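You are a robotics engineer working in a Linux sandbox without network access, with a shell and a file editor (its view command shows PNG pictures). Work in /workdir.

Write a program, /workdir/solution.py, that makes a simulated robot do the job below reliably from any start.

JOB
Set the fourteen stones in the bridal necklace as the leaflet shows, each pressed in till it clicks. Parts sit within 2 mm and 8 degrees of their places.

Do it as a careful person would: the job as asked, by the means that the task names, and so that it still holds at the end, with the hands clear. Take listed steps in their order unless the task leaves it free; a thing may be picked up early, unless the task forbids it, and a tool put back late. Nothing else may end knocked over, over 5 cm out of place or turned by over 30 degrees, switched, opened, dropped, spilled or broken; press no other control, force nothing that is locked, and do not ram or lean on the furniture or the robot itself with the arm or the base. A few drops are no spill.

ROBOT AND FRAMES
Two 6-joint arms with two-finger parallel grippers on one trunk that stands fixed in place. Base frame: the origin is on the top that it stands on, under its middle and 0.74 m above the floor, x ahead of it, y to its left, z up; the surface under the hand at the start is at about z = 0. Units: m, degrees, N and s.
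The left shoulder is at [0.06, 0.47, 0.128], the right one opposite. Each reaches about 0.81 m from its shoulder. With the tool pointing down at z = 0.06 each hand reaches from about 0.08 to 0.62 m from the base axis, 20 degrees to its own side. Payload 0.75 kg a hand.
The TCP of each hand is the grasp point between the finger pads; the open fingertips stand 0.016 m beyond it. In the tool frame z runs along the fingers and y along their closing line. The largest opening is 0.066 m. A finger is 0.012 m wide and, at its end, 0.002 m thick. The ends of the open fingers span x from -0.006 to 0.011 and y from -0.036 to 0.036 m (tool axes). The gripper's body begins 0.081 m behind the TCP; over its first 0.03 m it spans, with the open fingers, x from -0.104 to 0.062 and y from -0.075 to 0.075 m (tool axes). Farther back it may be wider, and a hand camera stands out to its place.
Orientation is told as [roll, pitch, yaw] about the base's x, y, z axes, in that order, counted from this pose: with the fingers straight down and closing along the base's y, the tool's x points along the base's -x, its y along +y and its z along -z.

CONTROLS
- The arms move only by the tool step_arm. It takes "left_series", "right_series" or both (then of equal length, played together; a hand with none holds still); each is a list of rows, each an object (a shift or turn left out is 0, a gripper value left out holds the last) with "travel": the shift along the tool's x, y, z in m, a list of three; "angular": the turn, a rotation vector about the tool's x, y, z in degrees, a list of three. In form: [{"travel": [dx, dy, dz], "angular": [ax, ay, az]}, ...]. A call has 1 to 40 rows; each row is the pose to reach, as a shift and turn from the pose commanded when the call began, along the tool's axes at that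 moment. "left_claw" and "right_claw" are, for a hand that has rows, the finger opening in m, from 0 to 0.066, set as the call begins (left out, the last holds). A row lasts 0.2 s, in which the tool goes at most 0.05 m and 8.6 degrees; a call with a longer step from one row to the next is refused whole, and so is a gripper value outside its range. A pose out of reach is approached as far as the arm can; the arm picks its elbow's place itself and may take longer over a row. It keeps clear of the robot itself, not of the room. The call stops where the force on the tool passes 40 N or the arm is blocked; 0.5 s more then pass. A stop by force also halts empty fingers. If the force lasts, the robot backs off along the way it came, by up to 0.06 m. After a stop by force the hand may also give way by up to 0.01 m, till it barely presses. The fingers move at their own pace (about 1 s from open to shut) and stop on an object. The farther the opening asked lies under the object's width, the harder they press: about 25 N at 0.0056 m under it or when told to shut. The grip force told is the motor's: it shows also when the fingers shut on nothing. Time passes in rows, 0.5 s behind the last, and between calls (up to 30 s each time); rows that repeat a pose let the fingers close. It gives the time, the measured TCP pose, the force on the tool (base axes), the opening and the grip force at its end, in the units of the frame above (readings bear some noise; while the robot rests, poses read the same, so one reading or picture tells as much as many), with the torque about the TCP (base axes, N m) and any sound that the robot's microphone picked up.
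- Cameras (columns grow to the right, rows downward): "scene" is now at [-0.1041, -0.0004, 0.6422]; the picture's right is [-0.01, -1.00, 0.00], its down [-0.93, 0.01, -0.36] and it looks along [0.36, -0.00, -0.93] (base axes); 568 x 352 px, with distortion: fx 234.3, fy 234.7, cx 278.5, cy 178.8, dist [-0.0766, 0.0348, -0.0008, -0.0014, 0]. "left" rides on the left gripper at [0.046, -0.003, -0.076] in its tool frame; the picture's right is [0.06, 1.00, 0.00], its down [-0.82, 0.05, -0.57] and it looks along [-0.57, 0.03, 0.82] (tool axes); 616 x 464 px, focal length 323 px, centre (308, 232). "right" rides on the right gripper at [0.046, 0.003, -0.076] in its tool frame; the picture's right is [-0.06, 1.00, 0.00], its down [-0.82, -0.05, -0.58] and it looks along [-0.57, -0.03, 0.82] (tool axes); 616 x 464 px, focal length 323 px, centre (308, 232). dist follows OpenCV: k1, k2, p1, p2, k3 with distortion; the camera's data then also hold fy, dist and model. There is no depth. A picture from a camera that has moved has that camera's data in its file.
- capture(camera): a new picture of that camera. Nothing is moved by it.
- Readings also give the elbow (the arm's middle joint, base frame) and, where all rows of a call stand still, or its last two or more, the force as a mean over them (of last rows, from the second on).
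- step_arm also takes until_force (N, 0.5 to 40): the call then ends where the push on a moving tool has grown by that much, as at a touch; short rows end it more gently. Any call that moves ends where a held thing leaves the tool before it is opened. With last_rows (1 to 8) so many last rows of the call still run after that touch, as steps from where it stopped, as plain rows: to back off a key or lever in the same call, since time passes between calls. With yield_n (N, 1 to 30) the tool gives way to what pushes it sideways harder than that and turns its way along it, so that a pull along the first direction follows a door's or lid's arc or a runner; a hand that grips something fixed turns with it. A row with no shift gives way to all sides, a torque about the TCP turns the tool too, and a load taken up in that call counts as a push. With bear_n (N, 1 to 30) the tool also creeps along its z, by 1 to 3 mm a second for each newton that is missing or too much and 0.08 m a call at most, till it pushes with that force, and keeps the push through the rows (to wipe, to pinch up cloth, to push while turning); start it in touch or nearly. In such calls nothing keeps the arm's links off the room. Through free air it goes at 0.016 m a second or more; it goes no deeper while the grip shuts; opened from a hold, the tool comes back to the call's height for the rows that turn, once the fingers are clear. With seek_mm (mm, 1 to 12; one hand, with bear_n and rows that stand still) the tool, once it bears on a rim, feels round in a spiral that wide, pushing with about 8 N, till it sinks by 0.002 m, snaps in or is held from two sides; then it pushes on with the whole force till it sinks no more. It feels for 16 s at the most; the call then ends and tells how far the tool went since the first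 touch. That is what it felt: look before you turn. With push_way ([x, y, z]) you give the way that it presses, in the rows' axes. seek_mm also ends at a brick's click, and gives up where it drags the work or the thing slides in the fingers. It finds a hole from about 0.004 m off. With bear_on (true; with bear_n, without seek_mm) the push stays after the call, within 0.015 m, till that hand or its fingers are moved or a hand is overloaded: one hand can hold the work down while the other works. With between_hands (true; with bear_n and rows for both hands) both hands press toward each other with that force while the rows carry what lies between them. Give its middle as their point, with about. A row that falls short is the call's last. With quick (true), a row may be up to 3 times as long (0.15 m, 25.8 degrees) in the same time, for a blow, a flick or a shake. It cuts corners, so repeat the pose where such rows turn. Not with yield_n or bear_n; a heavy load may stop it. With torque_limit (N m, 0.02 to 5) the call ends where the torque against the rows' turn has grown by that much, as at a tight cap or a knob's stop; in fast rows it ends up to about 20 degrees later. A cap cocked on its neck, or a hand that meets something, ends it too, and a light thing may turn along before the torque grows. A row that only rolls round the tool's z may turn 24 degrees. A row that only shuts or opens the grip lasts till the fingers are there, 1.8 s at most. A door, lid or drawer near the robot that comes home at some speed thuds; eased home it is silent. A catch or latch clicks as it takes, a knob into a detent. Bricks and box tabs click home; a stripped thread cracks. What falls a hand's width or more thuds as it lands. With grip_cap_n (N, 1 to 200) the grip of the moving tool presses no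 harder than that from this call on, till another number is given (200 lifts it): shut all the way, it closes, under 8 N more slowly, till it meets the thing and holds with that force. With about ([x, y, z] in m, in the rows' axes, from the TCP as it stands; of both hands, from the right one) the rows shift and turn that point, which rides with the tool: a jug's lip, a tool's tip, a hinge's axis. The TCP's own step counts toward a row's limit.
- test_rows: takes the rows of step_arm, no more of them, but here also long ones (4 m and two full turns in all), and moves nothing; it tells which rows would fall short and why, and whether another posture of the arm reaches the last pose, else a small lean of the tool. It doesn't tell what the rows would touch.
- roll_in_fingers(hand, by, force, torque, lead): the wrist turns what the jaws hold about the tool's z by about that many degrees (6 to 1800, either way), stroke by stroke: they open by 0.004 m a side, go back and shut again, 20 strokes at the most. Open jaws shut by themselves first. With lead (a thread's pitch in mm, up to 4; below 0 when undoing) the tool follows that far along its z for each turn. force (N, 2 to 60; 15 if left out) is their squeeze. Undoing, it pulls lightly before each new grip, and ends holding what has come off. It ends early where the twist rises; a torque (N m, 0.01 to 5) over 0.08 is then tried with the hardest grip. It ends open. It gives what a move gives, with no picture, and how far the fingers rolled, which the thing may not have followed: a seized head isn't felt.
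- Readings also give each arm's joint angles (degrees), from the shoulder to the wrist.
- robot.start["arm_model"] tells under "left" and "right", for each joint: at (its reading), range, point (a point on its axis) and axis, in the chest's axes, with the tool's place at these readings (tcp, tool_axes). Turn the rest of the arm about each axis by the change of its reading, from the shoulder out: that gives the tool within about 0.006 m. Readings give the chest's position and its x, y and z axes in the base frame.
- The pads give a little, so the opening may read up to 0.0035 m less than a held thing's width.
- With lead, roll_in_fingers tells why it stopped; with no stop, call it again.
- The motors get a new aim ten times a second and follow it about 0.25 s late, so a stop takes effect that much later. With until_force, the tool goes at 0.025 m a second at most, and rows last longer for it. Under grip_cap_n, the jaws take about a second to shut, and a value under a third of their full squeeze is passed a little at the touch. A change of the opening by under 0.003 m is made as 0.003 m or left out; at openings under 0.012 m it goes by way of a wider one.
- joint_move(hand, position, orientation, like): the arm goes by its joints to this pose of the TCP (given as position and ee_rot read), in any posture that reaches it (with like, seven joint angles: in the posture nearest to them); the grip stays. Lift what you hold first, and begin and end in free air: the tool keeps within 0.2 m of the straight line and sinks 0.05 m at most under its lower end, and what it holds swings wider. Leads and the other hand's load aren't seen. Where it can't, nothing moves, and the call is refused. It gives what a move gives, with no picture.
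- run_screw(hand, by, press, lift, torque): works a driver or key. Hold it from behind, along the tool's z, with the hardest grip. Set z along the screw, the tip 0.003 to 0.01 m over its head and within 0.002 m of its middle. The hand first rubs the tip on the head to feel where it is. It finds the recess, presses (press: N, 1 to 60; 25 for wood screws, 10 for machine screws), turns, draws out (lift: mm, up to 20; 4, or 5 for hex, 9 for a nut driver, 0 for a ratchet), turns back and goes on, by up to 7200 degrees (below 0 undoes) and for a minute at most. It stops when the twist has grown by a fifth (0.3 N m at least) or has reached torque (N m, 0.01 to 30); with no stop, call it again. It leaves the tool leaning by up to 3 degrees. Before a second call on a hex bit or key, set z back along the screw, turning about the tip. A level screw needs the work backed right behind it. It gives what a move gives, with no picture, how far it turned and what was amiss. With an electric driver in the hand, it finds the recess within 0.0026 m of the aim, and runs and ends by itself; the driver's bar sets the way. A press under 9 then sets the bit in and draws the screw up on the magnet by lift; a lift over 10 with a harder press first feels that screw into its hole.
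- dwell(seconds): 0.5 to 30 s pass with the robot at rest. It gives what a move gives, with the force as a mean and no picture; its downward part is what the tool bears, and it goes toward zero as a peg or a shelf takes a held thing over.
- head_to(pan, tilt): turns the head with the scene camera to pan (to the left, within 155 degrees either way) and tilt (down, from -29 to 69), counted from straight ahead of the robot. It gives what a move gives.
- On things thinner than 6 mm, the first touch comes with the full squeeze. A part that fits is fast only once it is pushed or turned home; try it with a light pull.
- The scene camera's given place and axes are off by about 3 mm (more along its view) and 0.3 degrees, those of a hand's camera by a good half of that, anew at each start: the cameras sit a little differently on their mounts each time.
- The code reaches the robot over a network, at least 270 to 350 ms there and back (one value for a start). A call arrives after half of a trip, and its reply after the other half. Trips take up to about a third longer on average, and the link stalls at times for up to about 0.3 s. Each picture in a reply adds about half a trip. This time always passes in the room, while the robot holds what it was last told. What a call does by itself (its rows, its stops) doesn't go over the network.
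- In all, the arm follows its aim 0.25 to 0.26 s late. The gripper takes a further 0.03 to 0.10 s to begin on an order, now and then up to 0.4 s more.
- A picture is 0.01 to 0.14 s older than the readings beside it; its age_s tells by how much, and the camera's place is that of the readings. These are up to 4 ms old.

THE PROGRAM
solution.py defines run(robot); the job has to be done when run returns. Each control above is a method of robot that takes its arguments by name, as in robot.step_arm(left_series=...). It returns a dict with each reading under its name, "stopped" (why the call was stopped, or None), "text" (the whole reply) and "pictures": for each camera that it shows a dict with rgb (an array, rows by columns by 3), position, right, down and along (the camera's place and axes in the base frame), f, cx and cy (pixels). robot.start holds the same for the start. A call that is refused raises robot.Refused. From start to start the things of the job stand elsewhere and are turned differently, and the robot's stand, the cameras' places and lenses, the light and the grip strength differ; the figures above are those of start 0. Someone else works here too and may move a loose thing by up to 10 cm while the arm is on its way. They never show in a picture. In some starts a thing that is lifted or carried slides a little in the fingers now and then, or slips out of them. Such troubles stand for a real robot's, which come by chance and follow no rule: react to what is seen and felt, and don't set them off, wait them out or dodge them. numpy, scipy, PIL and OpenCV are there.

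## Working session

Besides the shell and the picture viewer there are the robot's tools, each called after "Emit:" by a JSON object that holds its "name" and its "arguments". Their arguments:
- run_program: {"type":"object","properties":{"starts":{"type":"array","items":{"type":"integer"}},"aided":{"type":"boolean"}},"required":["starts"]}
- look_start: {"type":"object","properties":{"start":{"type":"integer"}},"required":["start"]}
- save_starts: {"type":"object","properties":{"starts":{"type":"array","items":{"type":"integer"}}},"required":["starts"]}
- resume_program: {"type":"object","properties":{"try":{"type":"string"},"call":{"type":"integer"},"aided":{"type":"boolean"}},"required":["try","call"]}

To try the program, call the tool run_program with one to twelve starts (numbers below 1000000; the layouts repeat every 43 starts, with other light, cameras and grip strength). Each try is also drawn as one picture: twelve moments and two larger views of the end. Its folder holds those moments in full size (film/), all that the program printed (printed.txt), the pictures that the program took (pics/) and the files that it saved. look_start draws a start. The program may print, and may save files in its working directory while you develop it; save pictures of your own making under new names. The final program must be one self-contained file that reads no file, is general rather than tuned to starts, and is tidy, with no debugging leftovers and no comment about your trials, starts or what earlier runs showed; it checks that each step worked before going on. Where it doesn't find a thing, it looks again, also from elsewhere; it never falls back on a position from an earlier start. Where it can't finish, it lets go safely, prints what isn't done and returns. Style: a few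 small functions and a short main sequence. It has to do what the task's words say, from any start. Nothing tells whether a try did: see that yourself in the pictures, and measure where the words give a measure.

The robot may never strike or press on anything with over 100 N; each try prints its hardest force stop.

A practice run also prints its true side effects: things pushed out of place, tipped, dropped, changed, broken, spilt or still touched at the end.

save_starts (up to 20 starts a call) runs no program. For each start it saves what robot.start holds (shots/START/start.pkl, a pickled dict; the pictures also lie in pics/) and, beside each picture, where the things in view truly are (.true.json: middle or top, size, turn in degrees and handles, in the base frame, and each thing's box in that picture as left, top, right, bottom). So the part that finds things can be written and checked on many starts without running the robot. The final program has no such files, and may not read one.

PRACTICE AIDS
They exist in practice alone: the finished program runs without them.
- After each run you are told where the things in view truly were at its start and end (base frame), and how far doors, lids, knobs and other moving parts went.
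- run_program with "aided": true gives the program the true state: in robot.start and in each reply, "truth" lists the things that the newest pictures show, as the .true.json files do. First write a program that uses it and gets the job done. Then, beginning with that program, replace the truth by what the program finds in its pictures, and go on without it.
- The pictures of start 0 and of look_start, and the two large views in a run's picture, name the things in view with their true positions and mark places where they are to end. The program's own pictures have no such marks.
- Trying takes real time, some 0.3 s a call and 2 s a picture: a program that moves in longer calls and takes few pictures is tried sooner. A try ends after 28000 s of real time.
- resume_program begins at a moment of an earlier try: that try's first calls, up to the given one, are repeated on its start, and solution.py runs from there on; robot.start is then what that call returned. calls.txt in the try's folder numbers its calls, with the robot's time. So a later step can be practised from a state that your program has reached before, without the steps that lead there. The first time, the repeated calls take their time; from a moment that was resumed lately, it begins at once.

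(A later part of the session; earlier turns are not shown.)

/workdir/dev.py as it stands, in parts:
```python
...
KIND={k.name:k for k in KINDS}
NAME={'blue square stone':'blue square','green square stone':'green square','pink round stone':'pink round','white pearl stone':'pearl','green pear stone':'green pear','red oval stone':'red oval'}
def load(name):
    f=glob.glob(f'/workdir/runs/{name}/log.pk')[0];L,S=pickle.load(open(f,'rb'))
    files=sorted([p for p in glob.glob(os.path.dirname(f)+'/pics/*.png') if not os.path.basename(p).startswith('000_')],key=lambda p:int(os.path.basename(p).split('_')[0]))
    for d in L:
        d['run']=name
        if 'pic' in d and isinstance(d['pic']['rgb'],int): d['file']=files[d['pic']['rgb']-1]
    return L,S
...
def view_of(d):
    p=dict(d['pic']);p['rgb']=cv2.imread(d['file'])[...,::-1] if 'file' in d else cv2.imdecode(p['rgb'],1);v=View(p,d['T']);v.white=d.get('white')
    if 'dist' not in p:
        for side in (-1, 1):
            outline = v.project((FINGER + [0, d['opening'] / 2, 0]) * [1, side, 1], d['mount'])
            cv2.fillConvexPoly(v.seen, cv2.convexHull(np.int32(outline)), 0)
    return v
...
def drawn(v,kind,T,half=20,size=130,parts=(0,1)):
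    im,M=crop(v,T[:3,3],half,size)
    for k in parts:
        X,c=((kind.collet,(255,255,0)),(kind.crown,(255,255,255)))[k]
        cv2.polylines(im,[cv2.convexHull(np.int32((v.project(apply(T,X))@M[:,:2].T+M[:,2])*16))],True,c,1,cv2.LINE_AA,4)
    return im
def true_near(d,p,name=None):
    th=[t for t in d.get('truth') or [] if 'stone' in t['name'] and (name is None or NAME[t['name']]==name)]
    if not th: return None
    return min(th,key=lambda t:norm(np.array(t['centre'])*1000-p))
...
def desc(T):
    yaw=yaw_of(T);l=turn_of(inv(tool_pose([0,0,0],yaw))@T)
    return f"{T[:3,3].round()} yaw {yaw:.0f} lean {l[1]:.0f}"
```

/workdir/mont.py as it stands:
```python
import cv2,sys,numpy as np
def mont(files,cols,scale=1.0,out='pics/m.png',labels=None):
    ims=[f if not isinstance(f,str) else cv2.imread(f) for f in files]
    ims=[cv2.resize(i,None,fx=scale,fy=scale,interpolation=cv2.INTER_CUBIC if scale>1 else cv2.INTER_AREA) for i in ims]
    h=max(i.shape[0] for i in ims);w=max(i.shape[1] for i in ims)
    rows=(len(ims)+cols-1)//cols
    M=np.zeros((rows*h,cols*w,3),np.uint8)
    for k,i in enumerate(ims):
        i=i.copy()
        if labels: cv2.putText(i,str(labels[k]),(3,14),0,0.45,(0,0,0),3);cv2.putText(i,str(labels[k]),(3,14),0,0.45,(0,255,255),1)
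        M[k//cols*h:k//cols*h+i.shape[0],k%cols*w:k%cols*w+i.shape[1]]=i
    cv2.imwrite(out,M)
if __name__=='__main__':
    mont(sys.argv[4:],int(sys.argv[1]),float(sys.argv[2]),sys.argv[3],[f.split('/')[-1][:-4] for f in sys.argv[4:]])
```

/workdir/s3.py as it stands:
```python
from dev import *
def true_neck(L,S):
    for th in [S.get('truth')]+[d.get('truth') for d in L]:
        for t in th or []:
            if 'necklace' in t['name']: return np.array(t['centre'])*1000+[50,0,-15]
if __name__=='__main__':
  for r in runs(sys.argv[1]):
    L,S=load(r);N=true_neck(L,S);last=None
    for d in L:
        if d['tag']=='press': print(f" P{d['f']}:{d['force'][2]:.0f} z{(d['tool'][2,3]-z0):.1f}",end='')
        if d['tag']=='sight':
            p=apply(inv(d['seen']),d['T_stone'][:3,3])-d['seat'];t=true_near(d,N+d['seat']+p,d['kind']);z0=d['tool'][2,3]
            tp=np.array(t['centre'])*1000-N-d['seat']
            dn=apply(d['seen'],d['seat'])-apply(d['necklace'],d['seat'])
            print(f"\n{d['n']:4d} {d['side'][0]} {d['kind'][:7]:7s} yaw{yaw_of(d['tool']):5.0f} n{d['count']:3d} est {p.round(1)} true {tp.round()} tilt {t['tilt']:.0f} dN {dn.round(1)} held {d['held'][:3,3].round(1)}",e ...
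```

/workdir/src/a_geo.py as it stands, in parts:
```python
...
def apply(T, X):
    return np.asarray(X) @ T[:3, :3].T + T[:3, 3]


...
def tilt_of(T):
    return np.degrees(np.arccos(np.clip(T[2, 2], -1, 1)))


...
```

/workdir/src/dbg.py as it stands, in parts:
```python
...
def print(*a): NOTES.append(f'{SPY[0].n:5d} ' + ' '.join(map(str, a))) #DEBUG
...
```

Emit:
{"name": "run_program", "arguments": {"starts": [0,1,2,5,14,21,32,37], "aided": true}}

```text
start 0: the program ran to its end; ended at 1537 s after 949 calls; force stops 0; side effects: none; picture: runs/021_start0/film.png
truly, at the start (base frame, m): green square stone middle [0.083, -0.333, 0.006], turned 137.0 degrees; blue square stone middle [0.353, 0.232, 0.012], turned -170.0 degrees; blue square stone middle [0.151, 0.378, 0.006], turned 114.0 degrees; white pearl stone middle [0.216, -0.288, 0.006], turned 180.0 degrees; white pearl stone middle [0.417, -0.175, 0.006], turned -2.0 degrees; white pearl stone middle [0.205, 0.375, 0.006], turned 145.0 degrees; white pearl stone middle [0.115, 0.055, 0.006], turned -139.0 degrees; pink round stone middle [0.251, -0.156, 0.006], turned 133.0 degrees; pink round stone middle [0.06, -0.1, 0.006], turned 158.0 degrees; red oval stone middle [0.108, -0.09, 0.006], turned -63.0 degrees; red oval stone middle [0.338, 0.165, 0.007], turned 18.0 degrees; red oval stone middle [0.325, -0.124, 0.006], turned 47.0 degrees; red oval stone middle [0.07, 0.236, 0.006], turned -120.0 degrees; green pear stone middle [0.263, -0.372, 0.01], turned 79.0 degrees; bridal necklace middle [0.273, 0.02, 0.015], turned -90.0 degrees; leaflet middle [0.541, -0.016, 0.133], turned -89.0 degrees
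truly, at the end (base frame, m): green square stone middle [0.25, 0.019, 0.02], turned -179.0 degrees; blue square stone middle [0.278, 0.077, 0.02], turned -179.0 degrees; blue square stone middle [0.279, -0.038, 0.02], turned -179.0 degrees; white pearl stone middle [0.307, 0.091, 0.02], turned 141.0 degrees; white pearl stone middle [0.257, 0.051, 0.02], turned -140.0 degrees; pink round stone middle [0.24, 0.086, 0.02], turned 156.0 degrees; red oval stone middle [0.279, -0.078, 0.02], turned -89.0 degrees; red oval stone middle [0.219, 0.043, 0.02], turned 91.0 degrees; red oval stone middle [0.219, -0.005, 0.02], turned 91.0 degrees; red oval stone middle [0.277, 0.116, 0.02], turned -90.0 degrees; green pear stone middle [0.185, 0.019, 0.02], turned -89.0 degrees; bead mat middle [0.322, -0.279, 0.003], turned -81.0 degrees; bead mat middle [0.281, 0.259, 0.003], turned -91.0 degrees; roller ball middle [0.19, 0.545, 0.018], turned 0.0 degrees; roller ball middle [0.19, 0.585, 0.018], turned 0.0 degrees; gold attar cap middle [0.31, 0.63, 0.017], turned 0.0 degrees
  949 All fourteen stones are set. | 4 setbacks 0 slips 0 presses 0 pops

start 1: the program ran to its end; ended at 1069 s after 721 calls; force stops 0; side effects: none; picture: runs/021_start1/film.png
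truly, at the start (base frame, m): green square stone middle [0.433, -0.185, 0.006], turned -35.0 degrees; blue square stone middle [0.046, 0.121, 0.006], turned -126.0 degrees; blue square stone middle [0.4, 0.128, 0.006], turned 25.0 degrees; white pearl stone middle [0.428, -0.249, 0.006], turned 109.0 degrees; white pearl stone middle [0.113, -0.036, 0.006], turned 68.0 degrees; white pearl stone middle [0.47, 0.114, 0.006], turned 21.0 degrees; white pearl stone middle [0.246, 0.192, 0.012], turned 59.0 degrees; pink round stone middle [0.147, -0.139, 0.006], turned -24.0 degrees; pink round stone middle [0.346, -0.396, 0.006], turned 96.0 degrees; red oval stone middle [0.109, -0.117, 0.006], turned -128.0 degrees; red oval stone middle [0.24, 0.228, 0.012], turned 3.0 degrees; red oval stone middle [0.304, -0.393, 0.006], turned -36.0 degrees; red oval stone middle [0.36, 0.339, 0.006], turned -45.0 degrees; green pear stone middle [0.094, -0.204, 0.006], turned -179.0 degrees; bridal necklace middle [0.323, -0.03, 0.015], turned -90.0 degrees; bead mat middle [0.293, 0.225, 0.003], turned -90.0 degrees
truly, at the end (base frame, m): green square stone middle [0.3, -0.031, 0.02], turned 1.0 degrees; blue square stone middle [0.328, -0.088, 0.02], turned -90.0 degrees; blue square stone middle [0.328, 0.027, 0.02], turned 0.0 degrees; red oval stone middle [0.269, -0.055, 0.02], turned -92.0 degrees; red oval stone middle [0.327, 0.067, 0.02], turned 91.0 degrees; red oval stone middle [0.328, -0.127, 0.02], turned -91.0 degrees; red oval stone middle [0.269, -0.007, 0.02], turned -88.0 degrees; green pear stone middle [0.235, -0.031, 0.02], turned -91.0 degrees; roller ball middle [0.24, 0.495, 0.018], turned 0.0 degrees; bead mat middle [0.293, -0.285, 0.003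], turned -90.0 degrees; roller ball middle [0.24, 0.535, 0.018], turned 0.0 degrees; gold attar cap middle [0.305, 0.58, 0.017], turned 0.0 degrees; roller rack middle [0.24, 0.555, 0.008], turned -90.0 degrees; gold attar cap middle [0.36, 0.58, 0.017], turned 0.0 degrees; roller ball middle [0.24, 0.575, 0.018], turned 0.0 degrees; bead mat middle [0.293, 0.225, 0.003], turned -90.0 degrees
  721 All fourteen stones are set. | 0 setbacks 0 slips 1 presses 0 pops

start 2: the program ran to its end; ended at 1176 s after 816 calls; force stops 3, the hardest at 55 N; side effects: none; picture: runs/021_start2/film.png
truly, at the start (base frame, m): green square stone middle [0.306, -0.281, 0.012], turned -161.0 degrees; blue square stone middle [0.151, -0.046, 0.006], turned -79.0 degrees; blue square stone middle [0.186, 0.392, 0.006], turned -146.0 degrees; white pearl stone middle [0.208, -0.213, 0.006], turned 35.0 degrees; white pearl stone middle [0.108, -0.06, 0.006], turned 1.0 degrees; white pearl stone middle [0.139, 0.056, 0.006], turned -157.0 degrees; white pearl stone middle [0.24, 0.162, 0.007], turned 107.0 degrees; pink round stone middle [0.168, -0.24, 0.006], turned 125.0 degrees; pink round stone middle [0.152, -0.114, 0.006], turned -45.0 degrees; red oval stone middle [0.099, -0.229, 0.006], turned 77.0 degrees; red oval stone middle [0.154, 0.329, 0.006], turned 50.0 degrees; red oval stone middle [0.256, -0.192, 0.006], turned -95.0 degrees; red oval stone middle [0.232, 0.206, 0.01], turned -49.0 degrees; green pear stone middle [0.335, -0.18, 0.011], turned -163.0 degrees; bridal necklace middle [0.323, -0.03, 0.015], turned -90.0 degrees; bead mat middle [0.292, -0.298, 0.003], turned -86.0 degrees
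truly, at the end (base frame, m): green square stone middle [0.301, -0.03, 0.02], turned -179.0 degrees; blue square stone middle [0.33, -0.087, 0.02], turned -89.0 degrees; blue square stone middle [0.328, 0.028, 0.02], turned -179.0 degrees; white pearl stone middle [0.307, 0.002, 0.02], turned 26.0 degrees; pink round stone middle [0.292, -0.098, 0.02], turned -40.0 degrees; red oval stone middle [0.27, -0.055, 0.02], turned 89.0 degrees; red oval stone middle [0.269, -0.007, 0.02], turned 91.0 degrees; red oval stone middle [0.33, -0.127, 0.02], turned -92.0 degrees; red oval stone middle [0.327, 0.067, 0.02], turned -89.0 degrees; green pear stone middle [0.236, -0.031, 0.02], turned -88.0 degrees; roller ball middle [0.24, 0.495, 0.018], turned 0.0 degrees; bead mat middle [0.292, -0.298, 0.003], turned -86.0 degrees; roller ball middle [0.24, 0.535, 0.018], turned 0.0 degrees; gold attar cap middle [0.305, 0.58, 0.017], turned 0.0 degrees; roller rack middle [0.24, 0.555, 0.008], turned -90.0 degrees; gold attar cap middle [0.36, 0.58, 0.017], turned 0.0 degrees
  816 All fourteen stones are set. | 6 setbacks 0 slips 0 presses 0 pops

start 5: the program ran to its end; ended at 1151 s after 781 calls; force stops 0; side effects: none; picture: runs/021_start5/film.png
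truly, at the start (base frame, m): green square stone middle [0.288, 0.113, 0.006], turned -35.0 degrees; blue square stone middle [0.408, 0.283, 0.012], turned 83.0 degrees; blue square stone middle [0.173, 0.24, 0.006], turned -113.0 degrees; white pearl stone middle [0.096, -0.22, 0.006], turned -73.0 degrees; white pearl stone middle [0.445, -0.238, 0.006], turned -174.0 degrees; white pearl stone middle [0.313, 0.404, 0.006], turned 6.0 degrees; white pearl stone middle [0.094, 0.209, 0.006], turned 115.0 degrees; pink round stone middle [0.058, -0.238, 0.006], turned -113.0 degrees; pink round stone middle [0.444, -0.379, 0.006], turned -122.0 degrees; red oval stone middle [0.353, -0.208, 0.012], turned -66.0 degrees; red oval stone middle [0.105, 0.074, 0.006], turned 80.0 degrees; red oval stone middle [0.281, -0.283, 0.012], turned 5.0 degrees; red oval stone middle [0.399, 0.112, 0.006], turned 118.0 degrees; green pear stone middle [0.244, -0.459, 0.006], turned -53.0 degrees; bead mat middle [0.338, 0.231, 0.003], turned -100.0 degrees; bridal necklace middle [0.323, -0.03, 0.015], turned -90.0 degrees
truly, at the end (base frame, m): green square stone middle [0.301, -0.031, 0.02], turned -1.0 degrees; blue square stone middle [0.328, 0.027, 0.02], turned 90.0 degrees; blue square stone middle [0.329, -0.089, 0.02], turned -89.0 degrees; white pearl stone middle [0.358, 0.041, 0.02], turned -68.0 degrees; white pearl stone middle [0.359, -0.102, 0.02], turned -173.0 degrees; white pearl stone middle [0.308, -0.063, 0.02], turned 10.0 degrees; pink round stone middle [0.291, -0.098, 0.02], turned -124.0 degrees; pink round stone middle [0.29, 0.036, 0.02], turned -125.0 degrees; red oval stone middle [0.328, 0.066, 0.02], turned -90.0 degrees; red oval stone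 middle [0.269, -0.007, 0.02], turned 91.0 degrees; red oval stone middle [0.329, -0.128, 0.02], turned 89.0 degrees; red oval stone middle [0.269, -0.055, 0.02], turned 90.0 degrees; green pear stone middle [0.236, -0.031, 0.02], turned -91.0 degrees; roller ball middle [0.24, 0.495, 0.018], turned 0.0 degrees; roller ball middle [0.24, 0.535, 0.018], turned 0.0 degrees; bead mat middle [0.293, -0.284, 0.003], turned -90.0 degrees
  781 All fourteen stones are set. | 2 setbacks 0 slips 1 presses 0 pops

start 14: the program ran to its end; ended at 1987 s after 1472 calls; force stops 0; side effects: none; picture: runs/021_start14/film.png
truly, at the start (base frame, m): green square stone middle [0.468, -0.268, 0.006], turned 124.0 degrees; blue square stone middle [0.394, 0.139, 0.006], turned -54.0 degrees; blue square stone middle [0.364, 0.187, 0.012], turned 2.0 degrees; white pearl stone middle [0.095, -0.321, 0.006], turned -38.0 degrees; white pearl stone middle [0.126, -0.058, 0.006], turned 120.0 degrees; white pearl stone middle [0.43, 0.294, 0.006], turned 82.0 degrees; white pearl stone middle [0.192, 0.365, 0.006], turned 40.0 degrees; pink round stone middle [0.166, -0.035, 0.006], turned 139.0 degrees; pink round stone middle [0.366, -0.193, 0.007], turned -149.0 degrees; red oval stone middle [0.183, -0.381, 0.006], turned 156.0 degrees; red oval stone middle [0.171, 0.131, 0.006], turned 75.0 degrees; red oval stone middle [0.258, -0.18, 0.006], turned 26.0 degrees; red oval stone middle [0.057, 0.194, 0.006], turned -77.0 degrees; green pear stone middle [0.13, 0.016, 0.006], turned 13.0 degrees; bridal necklace middle [0.323, -0.03, 0.015], turned -90.0 degrees; leaflet middle [0.573, -0.016, 0.133], turned -98.0 degrees
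truly, at the end (base frame, m): green square stone middle [0.301, -0.031, 0.02], turned 90.0 degrees; blue square stone middle [0.329, 0.027, 0.02], turned -90.0 degrees; blue square stone middle [0.329, -0.088, 0.02], turned 0.0 degrees; white pearl stone middle [0.358, 0.041, 0.02], turned -128.0 degrees; white pearl stone middle [0.258, 0.071, 0.018], turned 141.0 degrees; white pearl stone middle [0.308, 0.001, 0.02], turned 90.0 degrees; white pearl stone middle [0.192, 0.365, 0.006], turned 40.0 degrees; pink round stone middle [0.291, -0.098, 0.02], turned 132.0 degrees; pink round stone middle [0.23, 0.044, 0.019], turned -95.0 degrees; red oval stone middle [0.183, -0.381, 0.006], turned 156.0 degrees; red oval stone middle [0.171, 0.131, 0.006], turned 75.0 degrees; red oval stone middle [0.258, -0.18, 0.006], turned 26.0 degrees; red oval stone middle [0.057, 0.194, 0.006], turned -77.0 degrees; green pear stone middle [0.13, 0.016, 0.006], turned 13.0 degrees; roller ball middle [0.24, 0.495, 0.018], turned 0.0 degrees; roller ball middle [0.24, 0.535, 0.018], turned 0.0 degrees
 1472 Not set: pink round, pearl, pearl, green pear, red oval, red oval, red oval, red oval | 0 setbacks 0 slips 2 presses 0 pops

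start 21: the program ran to its end; ended at 1116 s after 805 calls; force stops 0; side effects: none; picture: runs/021_start21/film.png
truly, at the start (base frame, m): green square stone middle [0.145, -0.281, 0.007], turned 180.0 degrees; blue square stone middle [0.352, 0.175, 0.006], turned 86.0 degrees; blue square stone middle [0.279, 0.239, 0.012], turned 46.0 degrees; white pearl stone middle [0.099, -0.29, 0.006], turned 105.0 degrees; white pearl stone middle [0.17, -0.398, 0.006], turned -62.0 degrees; white pearl stone middle [0.05, 0.149, 0.006], turned 169.0 degrees; white pearl stone middle [0.144, 0.135, 0.006], turned -101.0 degrees; pink round stone middle [0.248, -0.223, 0.012], turned -9.0 degrees; pink round stone middle [0.482, -0.279, 0.006], turned 133.0 degrees; red oval stone middle [0.331, -0.172, 0.01], turned 73.0 degrees; red oval stone middle [0.085, -0.018, 0.006], turned -134.0 degrees; red oval stone middle [0.401, -0.243, 0.006], turned -26.0 degrees; red oval stone middle [0.33, 0.24, 0.011], turned 84.0 degrees; green pear stone middle [0.048, -0.112, 0.006], turned 110.0 degrees; bridal necklace middle [0.273, 0.02, 0.015], turned -90.0 degrees; leaflet middle [0.536, 0.015, 0.133], turned -92.0 degrees
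truly, at the end (base frame, m): green square stone middle [0.251, 0.021, 0.02], turned 0.0 degrees; blue square stone middle [0.279, -0.037, 0.02], turned 90.0 degrees; blue square stone middle [0.279, 0.078, 0.02], turned 90.0 degrees; white pearl stone middle [0.258, -0.011, 0.02], turned 107.0 degrees; white pearl stone middle [0.309, -0.051, 0.02], turned -62.0 degrees; white pearl stone middle [0.258, 0.053, 0.02], turned 168.0 degrees; white pearl stone middle [0.308, 0.092, 0.02], turned -107.0 degrees; pink round stone middle [0.241, -0.047, 0.02], turned -19.0 degrees; pink round stone middle [0.24, 0.088, 0.02], turned 136.0 degrees; red oval stone middle [0.279, -0.076, 0.02], turned 91.0 degrees; red oval stone middle [0.219, -0.003, 0.02], turned -94.0 degrees; red oval stone middle [0.219, 0.045, 0.02], turned -91.0 degrees; red oval stone middle [0.278, 0.118, 0.02], turned 91.0 degrees; green pear stone middle [0.186, 0.021, 0.02], turned -90.0 degrees; bead mat middle [0.242, 0.275, 0.003], turned -90.0 degrees; roller ball middle [0.19, 0.545, 0.018], turned 0.0 degrees
  805 All fourteen stones are set. | 0 setbacks 0 slips 1 presses 0 pops

start 32: the program ran to its end; ended at 1259 s after 954 calls; force stops 0; side effects: nk stone1 is still touched; picture: runs/021_start32/film.png
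truly, at the start (base frame, m): green square stone middle [0.424, -0.201, 0.006], turned -156.0 degrees; blue square stone middle [0.357, 0.362, 0.006], turned 33.0 degrees; blue square stone middle [0.42, 0.184, 0.006], turned -174.0 degrees; white pearl stone middle [0.353, -0.356, 0.007], turned 8.0 degrees; white pearl stone middle [0.438, -0.251, 0.006], turned 123.0 degrees; white pearl stone middle [0.436, 0.24, 0.006], turned 92.0 degrees; white pearl stone middle [0.058, 0.169, 0.006], turned -21.0 degrees; pink round stone middle [0.091, -0.315, 0.006], turned -2.0 degrees; pink round stone middle [0.08, -0.26, 0.006], turned 90.0 degrees; red oval stone middle [0.263, -0.183, 0.007], turned 96.0 degrees; red oval stone middle [0.173, 0.05, 0.006], turned 104.0 degrees; red oval stone middle [0.283, -0.409, 0.006], turned 30.0 degrees; red oval stone middle [0.224, 0.266, 0.012], turned 77.0 degrees; green pear stone middle [0.33, -0.185, 0.011], turned -44.0 degrees; bridal necklace middle [0.323, -0.03, 0.015], turned -90.0 degrees; bead mat middle [0.287, -0.277, 0.003], turned -79.0 degrees
truly, at the end (base frame, m): green square stone middle [0.301, -0.029, 0.02], turned 180.0 degrees; blue square stone middle [0.168, 0.054, 0.163], turned 0.0 degrees; white pearl stone middle [0.353, -0.356, 0.007], turned 8.0 degrees; white pearl stone middle [0.438, -0.251, 0.006], turned 123.0 degrees; white pearl stone middle [0.058, 0.169, 0.006], turned -21.0 degrees; pink round stone middle [0.091, -0.315, 0.006], turned -2.0 degrees; pink round stone middle [0.08, -0.26, 0.006], turned 90.0 degrees; red oval stone middle [0.263, -0.183, 0.007], turned 96.0 degrees; red oval stone middle [0.173, 0.05, 0.006], turned 104.0 degrees; red oval stone middle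 [0.283, -0.409, 0.006], turned 30.0 degrees; red oval stone middle [0.224, 0.266, 0.012], turned 77.0 degrees; green pear stone middle [0.33, -0.185, 0.011], turned -44.0 degrees; bridal necklace middle [0.324, -0.029, 0.015], turned -90.0 degrees; bead mat middle [0.287, -0.277, 0.003], turned -79.0 degrees; bead mat middle [0.293, 0.225, 0.003], turned -90.0 degrees; eid gift carton middle [0.664, -0.49, 0.1], turned 93.0 degrees
  954 Not set: blue square, blue square, pink round, pink round, pearl, pearl, pearl, pearl, green pear, red oval, red oval, red oval, red oval | 73 setbacks 0 slips 0 presses 0 pops

start 37: the program ran to its end; ended at 1074 s after 726 calls; force stops 0; side effects: none; picture: runs/021_start37/film.png
truly, at the start (base frame, m): green square stone middle [0.069, -0.15, 0.006], turned 130.0 degrees; blue square stone middle [0.1, -0.042, 0.006], turned -27.0 degrees; blue square stone middle [0.353, 0.179, 0.006], turned -117.0 degrees; white pearl stone middle [0.413, -0.427, 0.006], turned -8.0 degrees; white pearl stone middle [0.359, -0.303, 0.007], turned 91.0 degrees; white pearl stone middle [0.138, -0.115, 0.006], turned -122.0 degrees; white pearl stone middle [0.083, 0.132, 0.007], turned -6.0 degrees; pink round stone middle [0.303, -0.374, 0.012], turned 51.0 degrees; pink round stone middle [0.214, -0.392, 0.012], turned -15.0 degrees; red oval stone middle [0.1, -0.313, 0.006], turned 39.0 degrees; red oval stone middle [0.147, 0.15, 0.012], turned -6.0 degrees; red oval stone middle [0.276, -0.275, 0.012], turned -132.0 degrees; red oval stone middle [0.206, 0.36, 0.006], turned -31.0 degrees; green pear stone middle [0.378, -0.282, 0.006], turned 132.0 degrees; gold attar cap middle [0.31, 0.53, 0.017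], turned 0.0 degrees; bead mat middle [0.238, -0.323, 0.003], turned -90.0 degrees
truly, at the end (base frame, m): green square stone middle [0.25, -0.08, 0.02], turned 90.0 degrees; blue square stone middle [0.279, -0.137, 0.02], turned 1.0 degrees; blue square stone middle [0.278, -0.022, 0.02], turned -88.0 degrees; white pearl stone middle [0.257, -0.048, 0.02], turned -7.0 degrees; white pearl stone middle [0.309, -0.151, 0.02], turned 51.0 degrees; white pearl stone middle [0.258, -0.112, 0.02], turned -134.0 degrees; white pearl stone middle [0.307, -0.008, 0.02], turned -167.0 degrees; pink round stone middle [0.239, -0.013, 0.02], turned 45.0 degrees; pink round stone middle [0.241, -0.148, 0.02], turned -22.0 degrees; red oval stone middle [0.219, -0.105, 0.02], turned 90.0 degrees; red oval stone middle [0.277, 0.017, 0.02], turned -87.0 degrees; red oval stone middle [0.279, -0.177, 0.02], turned -90.0 degrees; red oval stone middle [0.219, -0.056, 0.02], turned -91.0 degrees; green pear stone middle [0.185, -0.081, 0.02], turned -88.0 degrees; gold attar cap middle [0.31, 0.53, 0.017], turned 0.0 degrees; roller ball middle [0.19, 0.445, 0.018], turned 0.0 degrees
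  726 All fourteen stones are set. | 0 setbacks 0 slips 3 presses 0 pops
```

```bash
cd /workdir; for s in 32 14; do echo == $s; uniq -f1 runs/021_start$s/notes.txt | cut -c1-140 | sed 's/ held.*//' | head -75; done
```

```text
== 32
   30 cal left 7 [ 0.4  0.5 -0.9 -1.8  1.3 -0.3  0.5 -1.  -1.4 -1.5  3.1  0.1] 2.5
   56 cal right 7 [-0.4 -0.6  0.6  0.9 -0.7  3.   0.   0.1 -1.7 -0.   0.7 -0.3] 3.2
   86   pick r green square at [ 425. -202.    6.] tilt 0 q 0.53 fit 0 lean -15 dz 0.2 open -0.8
   96   down right at [237.  45.  12.] lean -15
  114   pick l green square at [238.  49.  18.] tilt 0 q 0.70 fit 1 lean 0 dz 0.2 open -0.8
  131   insert l green square [-73.   0.] 0.5 4.1 -2.4/0.9 True
  167   pick l blue square at [357. 363.   6.] tilt 0 q 0.75 fit 0 lean 0 dz 0.1 open -0.8
  177   down left at [235.  46.  12.] lean 0
  192   pick l blue square at [237.  48.  19.] tilt 0 q 0.63 fit 1 lean 0 dz 0.3 open -0.8
  226   insert l blue square [-45.  58.] 1.5 3.1 0.0/2.9 4.5/5.4 9.0/10.0 16.1/16.1 23.6/20.7 23.7/20.8 23.3/20.7 22.0/21.1 21.5/22.2 18.9/2
  226 Trying again: the blue square does not go into its seat.
  236 Trying again: no ground was felt.
  954 Not set: blue square, blue square, pink round, pink round, pearl, pearl, pearl, pearl, green pear, red oval, red oval, red oval, red o
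  954 calls 954 pics 56 cpu 26
== 14
   30 cal left 7 [ 0.5  0.2 -0.4 -1.4  1.3  1.1 -2.6 -0.5 -1.2  0.   0.5 -0.2] 1.9
   56 cal right 7 [ 1.1 -0.4  1.2 -2.7 -0.5  0.1  2.  -0.8 -2.3 -0.2 -1.6  0.5] 2.2
   85   pick r green square at [ 462. -268.    4.] tilt 0 q 0.67 fit 0 lean 15 dz -2.6 open -0.6
   98   down right at [230.  41.  12.] lean 15
  118   pick l green square at [231.  45.  17.] tilt 0 q 0.80 fit 1 lean 0 dz -0.8 open -0.6
  132   insert l green square [-73.   0.] 6.0 -2.2/0.4 True
  169   pick l blue square at [391. 140.   6.] tilt 0 q 0.73 fit 1 lean 0 dz -0.5 open -0.6
  184   insert l blue square [-45.  58.] 3.4 -2.3/0.4 True
  203   pick l blue square at [361. 188.  12.] tilt 0 q 0.30 fit 0 lean 0 dz -0.5 open -0.6
  213   down left at [231.  45.  12.] lean 0
  231   pick r blue square at [233.  42.  21.] tilt 0 q 0.57 fit 1 lean 0 dz 2.4 open -0.6
  242   insert r blue square [-45. -58.] True
  276   pick r pink round at [ 359. -196.    5.] tilt 128 q 0.77 fit 0 lean 38 dz -2.7 open -2.6
  285   down right at [230.  41.  12.] lean -45
  300   pick r pink round at [161. -38.   8.] tilt 0 q 0.75 fit 1 lean 0 dz 2.1 open -1.5
  315   insert r pink round [-83. -67.] 2.3 -2.2/0.7 False
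  328   press r pink round 0.7 [-1.1  1.1  0.2] True
  342   pick r pearl at [  93. -326.    5.] tilt 0 q 0.56 fit 0 lean 15 dz -1.3 open -1.5
  351   down right at [255.  70.  12.] lean 15
  369   pick l pearl at [255.  69.  18.] tilt 0 q 0.70 fit 1 lean 0 dz -0.7 open -1.5
  383   insert l pearl [-15.  71.] 2.8 -2.0/0.4 False
  397   press l pearl 0.2 [-0.4 -0.4  2.5] True
  407   gone pearl [125. -61.   8.] 0.55
  428   pick l pearl at [428. 295.   6.] tilt 0 q 0.77 fit 1 lean 0 dz -0.5 open -1.5
  442   insert l pearl [-66.  32.] 2.8 -2.0/0.6 True
  459   pick r pearl at [ 84. -16.   8.] tilt 0 q 0.54 fit 0 lean 30 dz 1.8 open -1.5
  468   down right at [255.  70.  12.] lean 30
  485   pick l pearl at [259.  75.  18.] tilt 0 q 0.72 fit 0 lean 0 dz -0.6 open -1.5
  495   down left at [257.  73.  12.] lean 0
  510   pick l pearl at [257.  73.  18.] tilt 0 q 0.73 fit 0 lean 0 dz -0.6 open -1.5
  519   down left at [257.  73.  12.] lean 0
  537   pick l pearl at [257.  74.  18.] tilt 0 q 0.67 fit 0 lean 0 dz -0.5 open -1.5
  547   down left at [257.  73.  12.] lean 0
  564   pick l pearl at [256.  72.  17.] tilt 0 q 0.75 fit 0 lean 0 dz -0.8 open -1.5
  573   down left at [257.  73.  12.] lean 0
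  589   pick l pearl at [256.  73.  17.] tilt 0 q 0.59 fit 0 lean 0 dz -0.8 open -1.5
  599   down left at [257.  73.  12.] lean 0
  615   pick l pearl at [258.  73.  18.] tilt 0 q 0.73 fit 0 lean 0 dz -0.5 open -1.5
  625   down left at [257.  73.  12.] lean 0
  641   pick l pearl at [256.  73.  18.] tilt 0 q 0.72 fit 0 lean 0 dz -0.5 open -1.5
  650   down left at [257.  73.  12.] lean 0
  665   pick l pearl at [256.  73.  18.] tilt 0 q 0.68 fit 0 lean 0 dz -0.6 open -1.5
  675   down left at [257.  73.  12.] lean 0
  691   pick l pearl at [257.  74.  18.] tilt 0 q 0.72 fit 0 lean 0 dz -0.7 open -1.5
  701   down left at [257.  73.  12.] lean 0
  716   pick l pearl at [256.  73.  18.] tilt 0 q 0.72 fit 0 lean 0 dz -0.6 open -1.5
  726   down left at [257.  73.  12.] lean 0
  741   pick l pearl at [256.  74.  18.] tilt 0 q 0.69 fit 0 lean 0 dz -0.6 open -1.5
  751   down left at [257.  73.  12.] lean 0
  767   pick l pearl at [257.  73.  18.] tilt 0 q 0.71 fit 0 lean 0 dz -0.7 open -1.5
  777   down left at [257.  73.  12.] lean 0
  792   pick l pearl at [256.  72.  18.] tilt 0 q 0.70 fit 0 lean 0 dz -0.4 open -1.5
  801   down left at [257.  73.  12.] lean 0
  817   pick l pearl at [256.  74.  18.] tilt 0 q 0.73 fit 0 lean 0 dz -0.6 open -1.5
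  827   down left at [257.  73.  12.] lean 0
  844   pick l pearl at [257.  73.  17.] tilt 0 q 0.70 fit 0 lean 0 dz -0.8 open -1.5
  854   down left at [257.  73.  12.] lean 0
  869   pick l pearl at [257.  73.  18.] tilt 0 q 0.68 fit 0 lean 0 dz -0.6 open -1.5
  879   down left at [257.  73.  12.] lean 0
  894   pick l pearl at [258.  73.  18.] tilt 0 q 0.77 fit 0 lean 0 dz -0.6 open -1.5
  904   down left at [257.  73.  12.] lean 0
  919   pick l pearl at [257.  73.  18.] tilt 0 q 0.73 fit 0 lean 0 dz -0.7 open -1.5
  928   down left at [257.  73.  12.] lean 0
  945   pick l pearl at [257.  74.  18.] tilt 0 q 0.74 fit 0 lean 0 dz -0.6 open -1.5
  955   down left at [257.  73.  12.] lean 0
  970   pick l pearl at [258.  73.  18.] tilt 0 q 0.73 fit 0 lean 0 dz -0.5 open -1.5
  980   down left at [257.  73.  12.] lean 0
  996   pick l pearl at [257.  73.  17.] tilt 0 q 0.72 fit 0 lean 0 dz -0.8 open -1.5
 1006   down left at [257.  73.  12.] lean 0
 1022   pick l pearl at [256.  74.  18.] tilt 0 q 0.76 fit 0 lean 0 dz -0.5 open -1.5
 1032   down left at [257.  73.  12.] lean 0
 1047   pick l pearl at [259.  74.  18.] tilt 0 q 0.76 fit 0 lean 0 dz -0.6 open -1.5
 1056   down left at [257.  73.  12.] lean 0
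 1072   pick l pearl at [257.  73.  18.] tilt 0 q 0.71 fit 0 lean 0 dz -0.7 open -1.5
 1082   down left at [257.  73.  12.] lean 0
```

```bash
cd /workdir && for s in 0 2 5; do echo == $s; grep -B2 -A2 'Trying\|press' runs/021_start$s/notes.txt | cut -c1-150 | sed 's/ held.*//' ; done; grep -h 'insert' runs/021*/notes.txt | sed 's/.*\]//' | awk '{print NF-1}' | sort -n | uniq -c;  grep -h ' press ' runs/021*/notes.txt
```

```text
== 0
  208   pick r blue square at [189. -54.  18.] tilt 0 q 0.75 fit 1 lean 0 dz -0.6 open -0.7
  219   insert r blue square [-45. -58.] True
  243 Trying again: the blue square is not where it was.
  252   gone blue square [364. 273.  12.] 0.0
  271   pick l blue square at [281. 294.  11.] tilt 0 q 0.47 fit 1 lean 0 dz -1.4 open -0.7
--
  500   pick l pearl at [118.  57.   8.] tilt 0 q 0.81 fit 1 lean 0 dz 1.5 open -1.6
  514   insert l pearl [-66.  32.] 5.4 -2.3/0.6 True
  528 Trying again: a finger came down on something.
  544   pick r red oval at [111. -91.   5.] tilt 0 q 0.88 fit 1 lean 0 dz -0.9 open -1.6
  555   insert r red oval [-45. -97.] True
--
  635   pick l red oval at [ 74. 238.   6.] tilt 0 q 0.85 fit 1 lean 0 dz -0.6 open -1.6
  653   insert l red oval [-45.  97.] 0.4 5.2 -2.2/0.9 True
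  667 Trying again: a finger came down on something.
  678 Trying again: a finger came down on something.
  694   pick r red oval at [ 328. -124.    8.] tilt 1 q 0.78 fit 0 lean 0 dz 2.1 open -2.2
  703   down right at [186. -55.  12.] lean 0
== 2
  181   pick l blue square at [235.  45.  17.] tilt 0 q 0.67 fit 1 lean 0 dz -1.0 open -0.7
  195   insert l blue square [-45.  58.] 3.9 -2.2/0.6 True
  207 Trying again: the pearl is not where it was.
  222   pick r pink round at [ 154. -113.    7.] tilt 0 q 0.79 fit 1 lean 0 dz 0.6 open -1.6
  239   insert r pink round [-83. -67.] 2.0 4.4 -2.4/0.6 True
--
  344   pick l pearl at [138.  57.   5.] tilt 0 q 0.80 fit 1 lean 0 dz -0.9 open -1.5
  361   insert l pearl [-15.  71.] 1.0 3.5 -2.2/0.6 True
  375 Trying again: the pearl is not where it was.
  386   gone pearl [ 318. -282.    6.] 0.0
  401   gone pearl [318. 187.   6.] -0.56
  418 Trying again: the pearl is not where it was.
  427   gone pearl [272. 172.   7.] -0.45
  448   pick l pearl at [238. 162.   6.] tilt 89 q 0.70 fit 0 lean 38 dz -1.5 open -1.6
--
  624   pick r green pear at [ 335. -177.   12.] tilt 33 q 0.52 fit 0 lean 0 dz -6.0 open 3.6
  626    call 626 step_arm stopped in row 2 (right hand): the force on the tool passed its limit at 48 N (the readings are from after the stop); the c
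  626 Trying again: the right arm was stopped.
  628    call 628 step_arm stopped in row 2 (right hand): the force on the tool passed its limit at 55 N (the readings are from after the stop); the c
  628 Trying again: the right arm was stopped.
  630    call 630 step_arm stopped in row 2 (right hand): the force on the tool passed its limit at 49 N (the readings are from after the stop); the c
  630 Trying again: the right arm was stopped.
  639   down right at [237.  46.  12.] lean -30
  659   pick l green pear at [235.  42.  17.] tilt 0 q 0.79 fit 1 lean 0 dz -1.2 open -1.0
== 5
   27 cal left 6 [-0.8 -0.2 -0.1  1.   0.6  1.2 -0.7 -0.6 -2.1 -0.5 -1.   1.7] 3.6
   53 cal right 7 [-0.5 -0.4  0.6 -1.1  1.8 -1.4  2.   1.2 -5.5 -5.3 -9.8 -0.4] 3.7
   68 Trying again: a finger came down on something.
   81 Trying again: a finger came down on something.
   97   pick l green square at [290. 114.   7.] tilt 0 q 0.78 fit 0 lean 0 dz 0.6 open -3.7
  107   down left at [236.  45.  12.] lean 0
--
  511   pick r pearl at [233.  40.  17.] tilt 0 q 0.57 fit 1 lean 0 dz -1.1 open -1.6
  526   insert r pearl [-66. -32.] 2.3 -2.2/0.8 False
  539   press r pearl 0.6 [-2.3 -0.7  2.4] True
  554   pick r red oval at [ 275. -290.   11.] tilt 0 q 0.79 fit 1 lean 0 dz -1.1 open -1.6
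  573   insert r red oval [-45. -97.] 0.4 3.9 -2.0/0.8 True
      9 0
     55 2
     22 3
      2 4
      1 5
      1 6
      1 7
      1 12
  574   press l red oval 0.5 [-0.8 -0.8 -0.1] True
  328   press r pink round 0.7 [-1.1  1.1  0.2] True
  397   press l pearl 0.2 [-0.4 -0.4  2.5] True
  338   press l pink round 0.7 [-0.1 -3.2  0.5] [-0.7 -0.5 -0.4] True
  363   press r pearl 0.9 [-1.4 -1.4 -0.3] [-0.4 -1.9  0.3] True
  656   press l red oval 0.4 [ 0.6 -1.9 -0.8] [-0.8 -0.3 -0.9] True
  724   press r red oval 0.7 [1.7 1.  0.1] True
  539   press r pearl 0.6 [-2.3 -0.7  2.4] True
```

```bash
cd /workdir && cat > tr.py <<'E'
from dev import *
from s3 import true_neck
r,a,b=sys.argv[1],int(sys.argv[2]),int(sys.argv[3])
L,S=load(r);N=true_neck(L,S)
for d in L:
    if a<=d['n']<=b:
        s=f"{d['n']} {d['tag']:7s}"
        if d['tag']=='step': print(s,d['side'][0],d['p'].round(1),d['rot'],'F',d['F'],f"o {d['o']:.1f}",d['j'] if len(sys.argv)>4 else '',d['stopped'] or '');continue
        if d['tag'] in('heard','refused'): print(s,str(d.get('heard') or d['text'][-120:]));continue
        s+=' '+desc(d['tool'])+f" lag {d['lag'].round(1)}"
        if d['tag']=='sight':
            p=apply(inv(d['seen']),d['T_stone'][:3,3])-d['seat'];t=true_near(d,N+d['seat']+p,d['kind'])
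            s+=f" n{d['count']} w{int(d['wide'])} est {p.round(1)} true {(np.array(t['centre'])*1000-N-d['seat']).round() if t else ''} t{t['tilt'] if t else ''} dN {(apply(d['seen'],d['seat'])-apply(d['necklace'],d['seat'])).round(1)} held {d['held'][:3,3].round(1)}"
        if 'stone' in d:
            st=d['stone'];t=true_near(d,st['T'][:3,3])
            s+=f" {st['kind']} {st['T'][:3,3].round()} t{tilt_of(st['T']):.0f} q{st['quality']:.2f} c{st['crown_seen']:.0f} lv{st['level']:.0f}"+(f" | {NAME[t['name']]} {np.array(t['centre'])*1000} t{t['tilt']}" if t else '')
        print(s)
E
python tr.py 021_start32 192 216 j
```

```text
192 step    l [236.5  49.5  33.6] [-0.4, 1.5, 30.8] F [0.2, -0.2, 0.9] o 13.2 [66.6, 26.4, 0.0, 90.7, 1.6, 62.2, 96.6] 
192 shut    [238.  51.  33.] yaw 29 lean -0 lag [ 0.3  0.1  2.7  0.9 -1.5 -0.3]
193 step    l [234.5  53.6  67.5] [1.4, 1.3, 30.6] F [0.2, 0.2, -2.2] o 13.2 [66.6, 24.2, 0.0, 87.4, 1.6, 69.7, 96.6] 
195 step    l [326.5  25.9  83.4] [-1.2, 1.7, 1.3] F [-2.6, 4.1, -0.1] o 13.2 [58.2, 35.4, 0.0, 65.2, 2.1, 79.3, 59.1] 
197 step    l [327.4  23.9  58.1] [-1.8, 1.2, 1.0] F [0.4, -0.3, 0.8] o 13.2 [58.3, 36.5, 0.0, 68.1, 2.1, 74.4, 58.7] 
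198 sight   [329.  26.  58.] yaw -0 lean 0 lag [ 0.2 -0.2  3.   0.6 -1.7 -0.2] n116 w0 est [-3.1 -3.8 42.1] true [-3. -3. 42.] t1 dN [ 0.9  0.9 -0.1] held [ 2.  -0.  15.5]
199 step    l [331.8  30.8  43.9] [-1.9, 0.9, 1.8] F [0.3, -0.2, 1.5] o 13.2 [57.6, 36.5, 0.0, 71.0, 1.9, 71.3, 58.8] 
200 step    l [331.6  30.6  39.6] [-1.9, 0.9, 1.8] F [-0.8, -0.7, 6.0] o 13.2 [57.6, 36.8, 0.0, 71.4, 1.9, 70.6, 58.8] 
201 step    l [330.5  28.4  37. ] [-2.5, 0.7, 1.7] F [0.3, -0.5, 10.4] o 13.2 [57.8, 36.8, 0.0, 71.9, 2.0, 69.5, 58.8] 
202 sight   [332.  30.  36.] yaw 0 lean -0 lag [ 0.2 -0.4  3.   0.6 -1.8 -0.4] n80 w0 est [-1.5  0.  24.1] true [ 1.  1. 21.] t0 dN [ 1.2  1.1 -0.1] held [ 3.2 -0.1 15.5]
203 step    l [332.4  31.9  42.5] [-2.1, 0.7, 1.1] F [-0.4, -0.9, 1.6] o 13.2 [57.5, 36.3, 0.0, 71.6, 1.8, 70.7, 58.0] 
204 step    l [333.1  31.2  39.1] [-2.2, 0.6, 1.1] F [-0.2, 0.3, 7.4] o 13.2 [57.5, 36.6, 0.0, 71.8, 1.8, 70.0, 58.0] 
205 step    l [334.4  29.2  39.1] [-2.8, 0.2, 1.1] F [0.3, 0.4, 12.8] o 13.2 [57.5, 36.6, 0.0, 71.9, 1.8, 69.3, 57.9] 
206 sight   [336.  31.  38.] yaw -0 lean -1 lag [ 0.2 -0.6  3.   0.6 -2.  -0.3] n79 w0 est [ 3.1  0.5 24.2] true [ 4.  1. 24.] t1 dN [ 1.4  1.2 -0.2] held [ 4.5 -0.1 12.3]
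207 step    l [332.7  25.7  39.1] [-2.4, 0.7, 1.2] F [-0.1, -0.4, 2.1] o 13.2 [57.8, 37.4, 0.0, 70.4, 2.0, 70.5, 58.3] 
208 sight   [334.  28.  38.] yaw -0 lean -0 lag [ 0.2 -0.9  3.   0.6 -2.3 -0.4] n85 w0 est [ 1.4 -2.6 24.1] true [ 3. -2. 24.] t0 dN [ 1.3  1.  -0.1] held [ 3.6 -0.2 14.4]
209 step    l [333.2  24.5  43.6] [-2.9, 0.4, 1.2] F [-1.0, -0.1, 0.4] o 13.2 [57.8, 37.0, 0.0, 70.3, 2.0, 70.5, 58.3] 
210 sight   [334.  26.  43.] yaw -0 lean -1 lag [ 0.2 -1.4  3.   0.6 -2.7 -0.4] n85 w0 est [ 3.8 -3.9 24.2] true [ 3. -3. 28.] t0 dN [1.3 1.  0.1] held [ 3.6 -0.2 14.4]
211 step    l [332.6  22.7  52.6] [-3.7, 0.0, 1.1] F [0.3, 0.1, 2.2] o 13.2 [57.9, 36.1, 0.0, 70.1, 2.0, 70.7, 58.3] 
212 sight   [334.  24.  52.] yaw -0 lean -1 lag [ 0.2 -2.2  3.   0.6 -3.  -0.3] n94 w0 est [ 7.4 -6.7 24.3] true [ 3. -5. 37.] t1 dN [1.  1.1 0.3] held [ 1.8 -0.1 18.7]
213 step    l [330.5  21.8  68.6] [-4.6, -0.8, 1.2] F [0.0, -1.1, 1.7] o 13.2 [58.2, 34.2, 0.0, 70.2, 1.8, 71.2, 58.8] 
214 sight   [332.  24.  68.] yaw -0 lean -2 lag [ 0.2 -3.   3.   0.6 -3.  -0.3] n112 w0 est [12.8 -9.8 24.5] true [ 1. -6. 53.] t2 dN [1.2 1.3 0.3] held [-1.8 -0.4 27.4]
215 step    l [323.1  21.4  92.1] [-5.3, -0.9, 1.2] F [-0.3, -0.1, 1.4] o 13.2 [58.9, 31.8, 0.0, 69.8, 2.0, 73.4, 59.5] 
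216 sight   [324.  23.  92.] yaw -0 lean -2 lag [ 0.2 -3.   3.   0.6 -3.  -0.4] n160 w0 est [ 16.  -13.   24.6] true [-6. -7. 76.] t3 dN [1.2 1.1 0.2] held [-8.5 -1.3 43.5]
```

```bash
cd /workdir && cat > vw.py <<'E'
from dev import *
ims=[];lab=[]
for spec in sys.argv[1:]:
    r,ab=spec.split(':');a,b=map(int,ab.split('-'))
    for d in load(r)[0]:
        if a<=d['n']<=b and 'pic' in d and ('stone' in d or 'T_stone' in d):
            v=view_of(d);k,T=(KIND[d['kind']],d['T_stone']) if d['tag']=='sight' else (KIND[d['stone']['kind']],d['stone']['T'])
            t=true_near(d,T[:3,3])
            ims.append(drawn(v,k,T,42,200));lab.append(f"{r[9:]}:{d['n']} {d['tag'][:3]} t{tilt_of(T):.0f}/{t['tilt'] if t else ''} "+(f"q{d['stone']['quality']:.2f}" if 'stone' in d else ''))
mont(ims,min(len(ims),7),1,labels=lab)
E
python vw.py 021_start2:605-624 021_start0:515-528 021_start0:656-694 021_start5:58-97 021_start2:362-375; python tr.py 021_start2 616 634
```

```text
616 step    r [ 337.9 -175.9   53.4] [3.0, -2.0, -96.5] F [0.2, 0.0, 1.0] o 39.6  
617 hover   [ 335. -178.   54.] yaw -99 lean 0 lag [-0.1  0.1  0.7  0.2 -0.3 -0.3] green pear [ 335. -177.   18.] t33 q0.70 c283 lv6 | green pear [ 335. -180.   11.] t23
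618 step    r [ 335.8 -172.6   25.9] [3.1, -2.2, -96.4] F [-0.6, 0.4, 1.2] o 39.6  
619 step    r [ 336.2 -172.2   21. ] [3.1, -2.2, -96.4] F [1.2, -0.1, 1.5] o 39.6  
620 step    r [ 336.7 -172.1   16.4] [3.1, -2.3, -96.3] F [-0.3, 1.0, 1.0] o 39.6  
621 step    r [ 336.9 -172.1   16.3] [3.1, -2.2, -96.3] F [-0.8, -2.4, 14.0] o 40.0  
622 tap     [ 334. -174.   17.] yaw -99 lean -0 lag [-0.1  0.2  0.6  0.2 -0.2 -0.4] green pear [ 335. -177.   12.] t33 q0.52 c177 lv0 | green pear [ 335. -180.   11.] t23
623 step    r [ 336.1 -172.7   18.8] [3.1, -2.0, -96.3] F [0.2, 1.2, 1.8] o 39.6  
624 step    r [ 335.1 -172.2   18. ] [2.7, -2.0, -96.1] F [-0.6, 0.6, 2.7] o 25.9  
624 shut    [ 332. -174.   19.] yaw -99 lean 0 lag [-0.2  0.3  0.5  0.2 -0.2 -0.5]
625 step    r [ 335.2 -172.2   18. ] [2.7, -2.0, -96.0] F [-0.8, 0.5, 3.6] o 25.9  
626 step    r [ 335.4 -172.5   18.2] [2.3, -2.2, -95.5] F [-0.7, -0.7, 2.3] o 25.7  stopped in row 2 (right hand): the force on the tool passed its limit at 48 N (the readings are from after the stop); the commanded pose is now the measured one
627 step    r [ 335.4 -172.5   18.2] [2.3, -2.2, -95.5] F [-0.6, 0.2, 3.6] o 25.6  
628 step    r [ 335.3 -172.9   18.4] [1.8, -2.1, -94.8] F [-0.6, -0.9, 2.4] o 25.5  stopped in row 2 (right hand): the force on the tool passed its limit at 55 N (the readings are from after the stop); the commanded pose is now the measured one
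629 step    r [ 335.3 -172.9   18.4] [1.9, -2.1, -94.8] F [0.2, -0.5, 3.3] o 25.5  
630 step    r [ 336.6 -173.1   18.8] [2.1, -2.1, -94.5] F [7.0, 3.7, -2.5] o 22.9  stopped in row 2 (right hand): the force on the tool passed its limit at 49 N (the readings are from after the stop); the commanded pose is now the measured one
631 step    r [ 337.3 -173.1   18.8] [2.3, -2.1, -94.5] F [2.6, 1.0, 1.1] o 21.5  
632 step    r [ 332.2 -179.3   57.2] [1.1, -3.6, -94.9] F [-0.1, -0.5, -3.0] o 21.3  
634 step    r [220.4  56.5  76.2] [1.6, -34.5, -31.0] F [-0.7, -9.1, 0.1] o 21.1  
```

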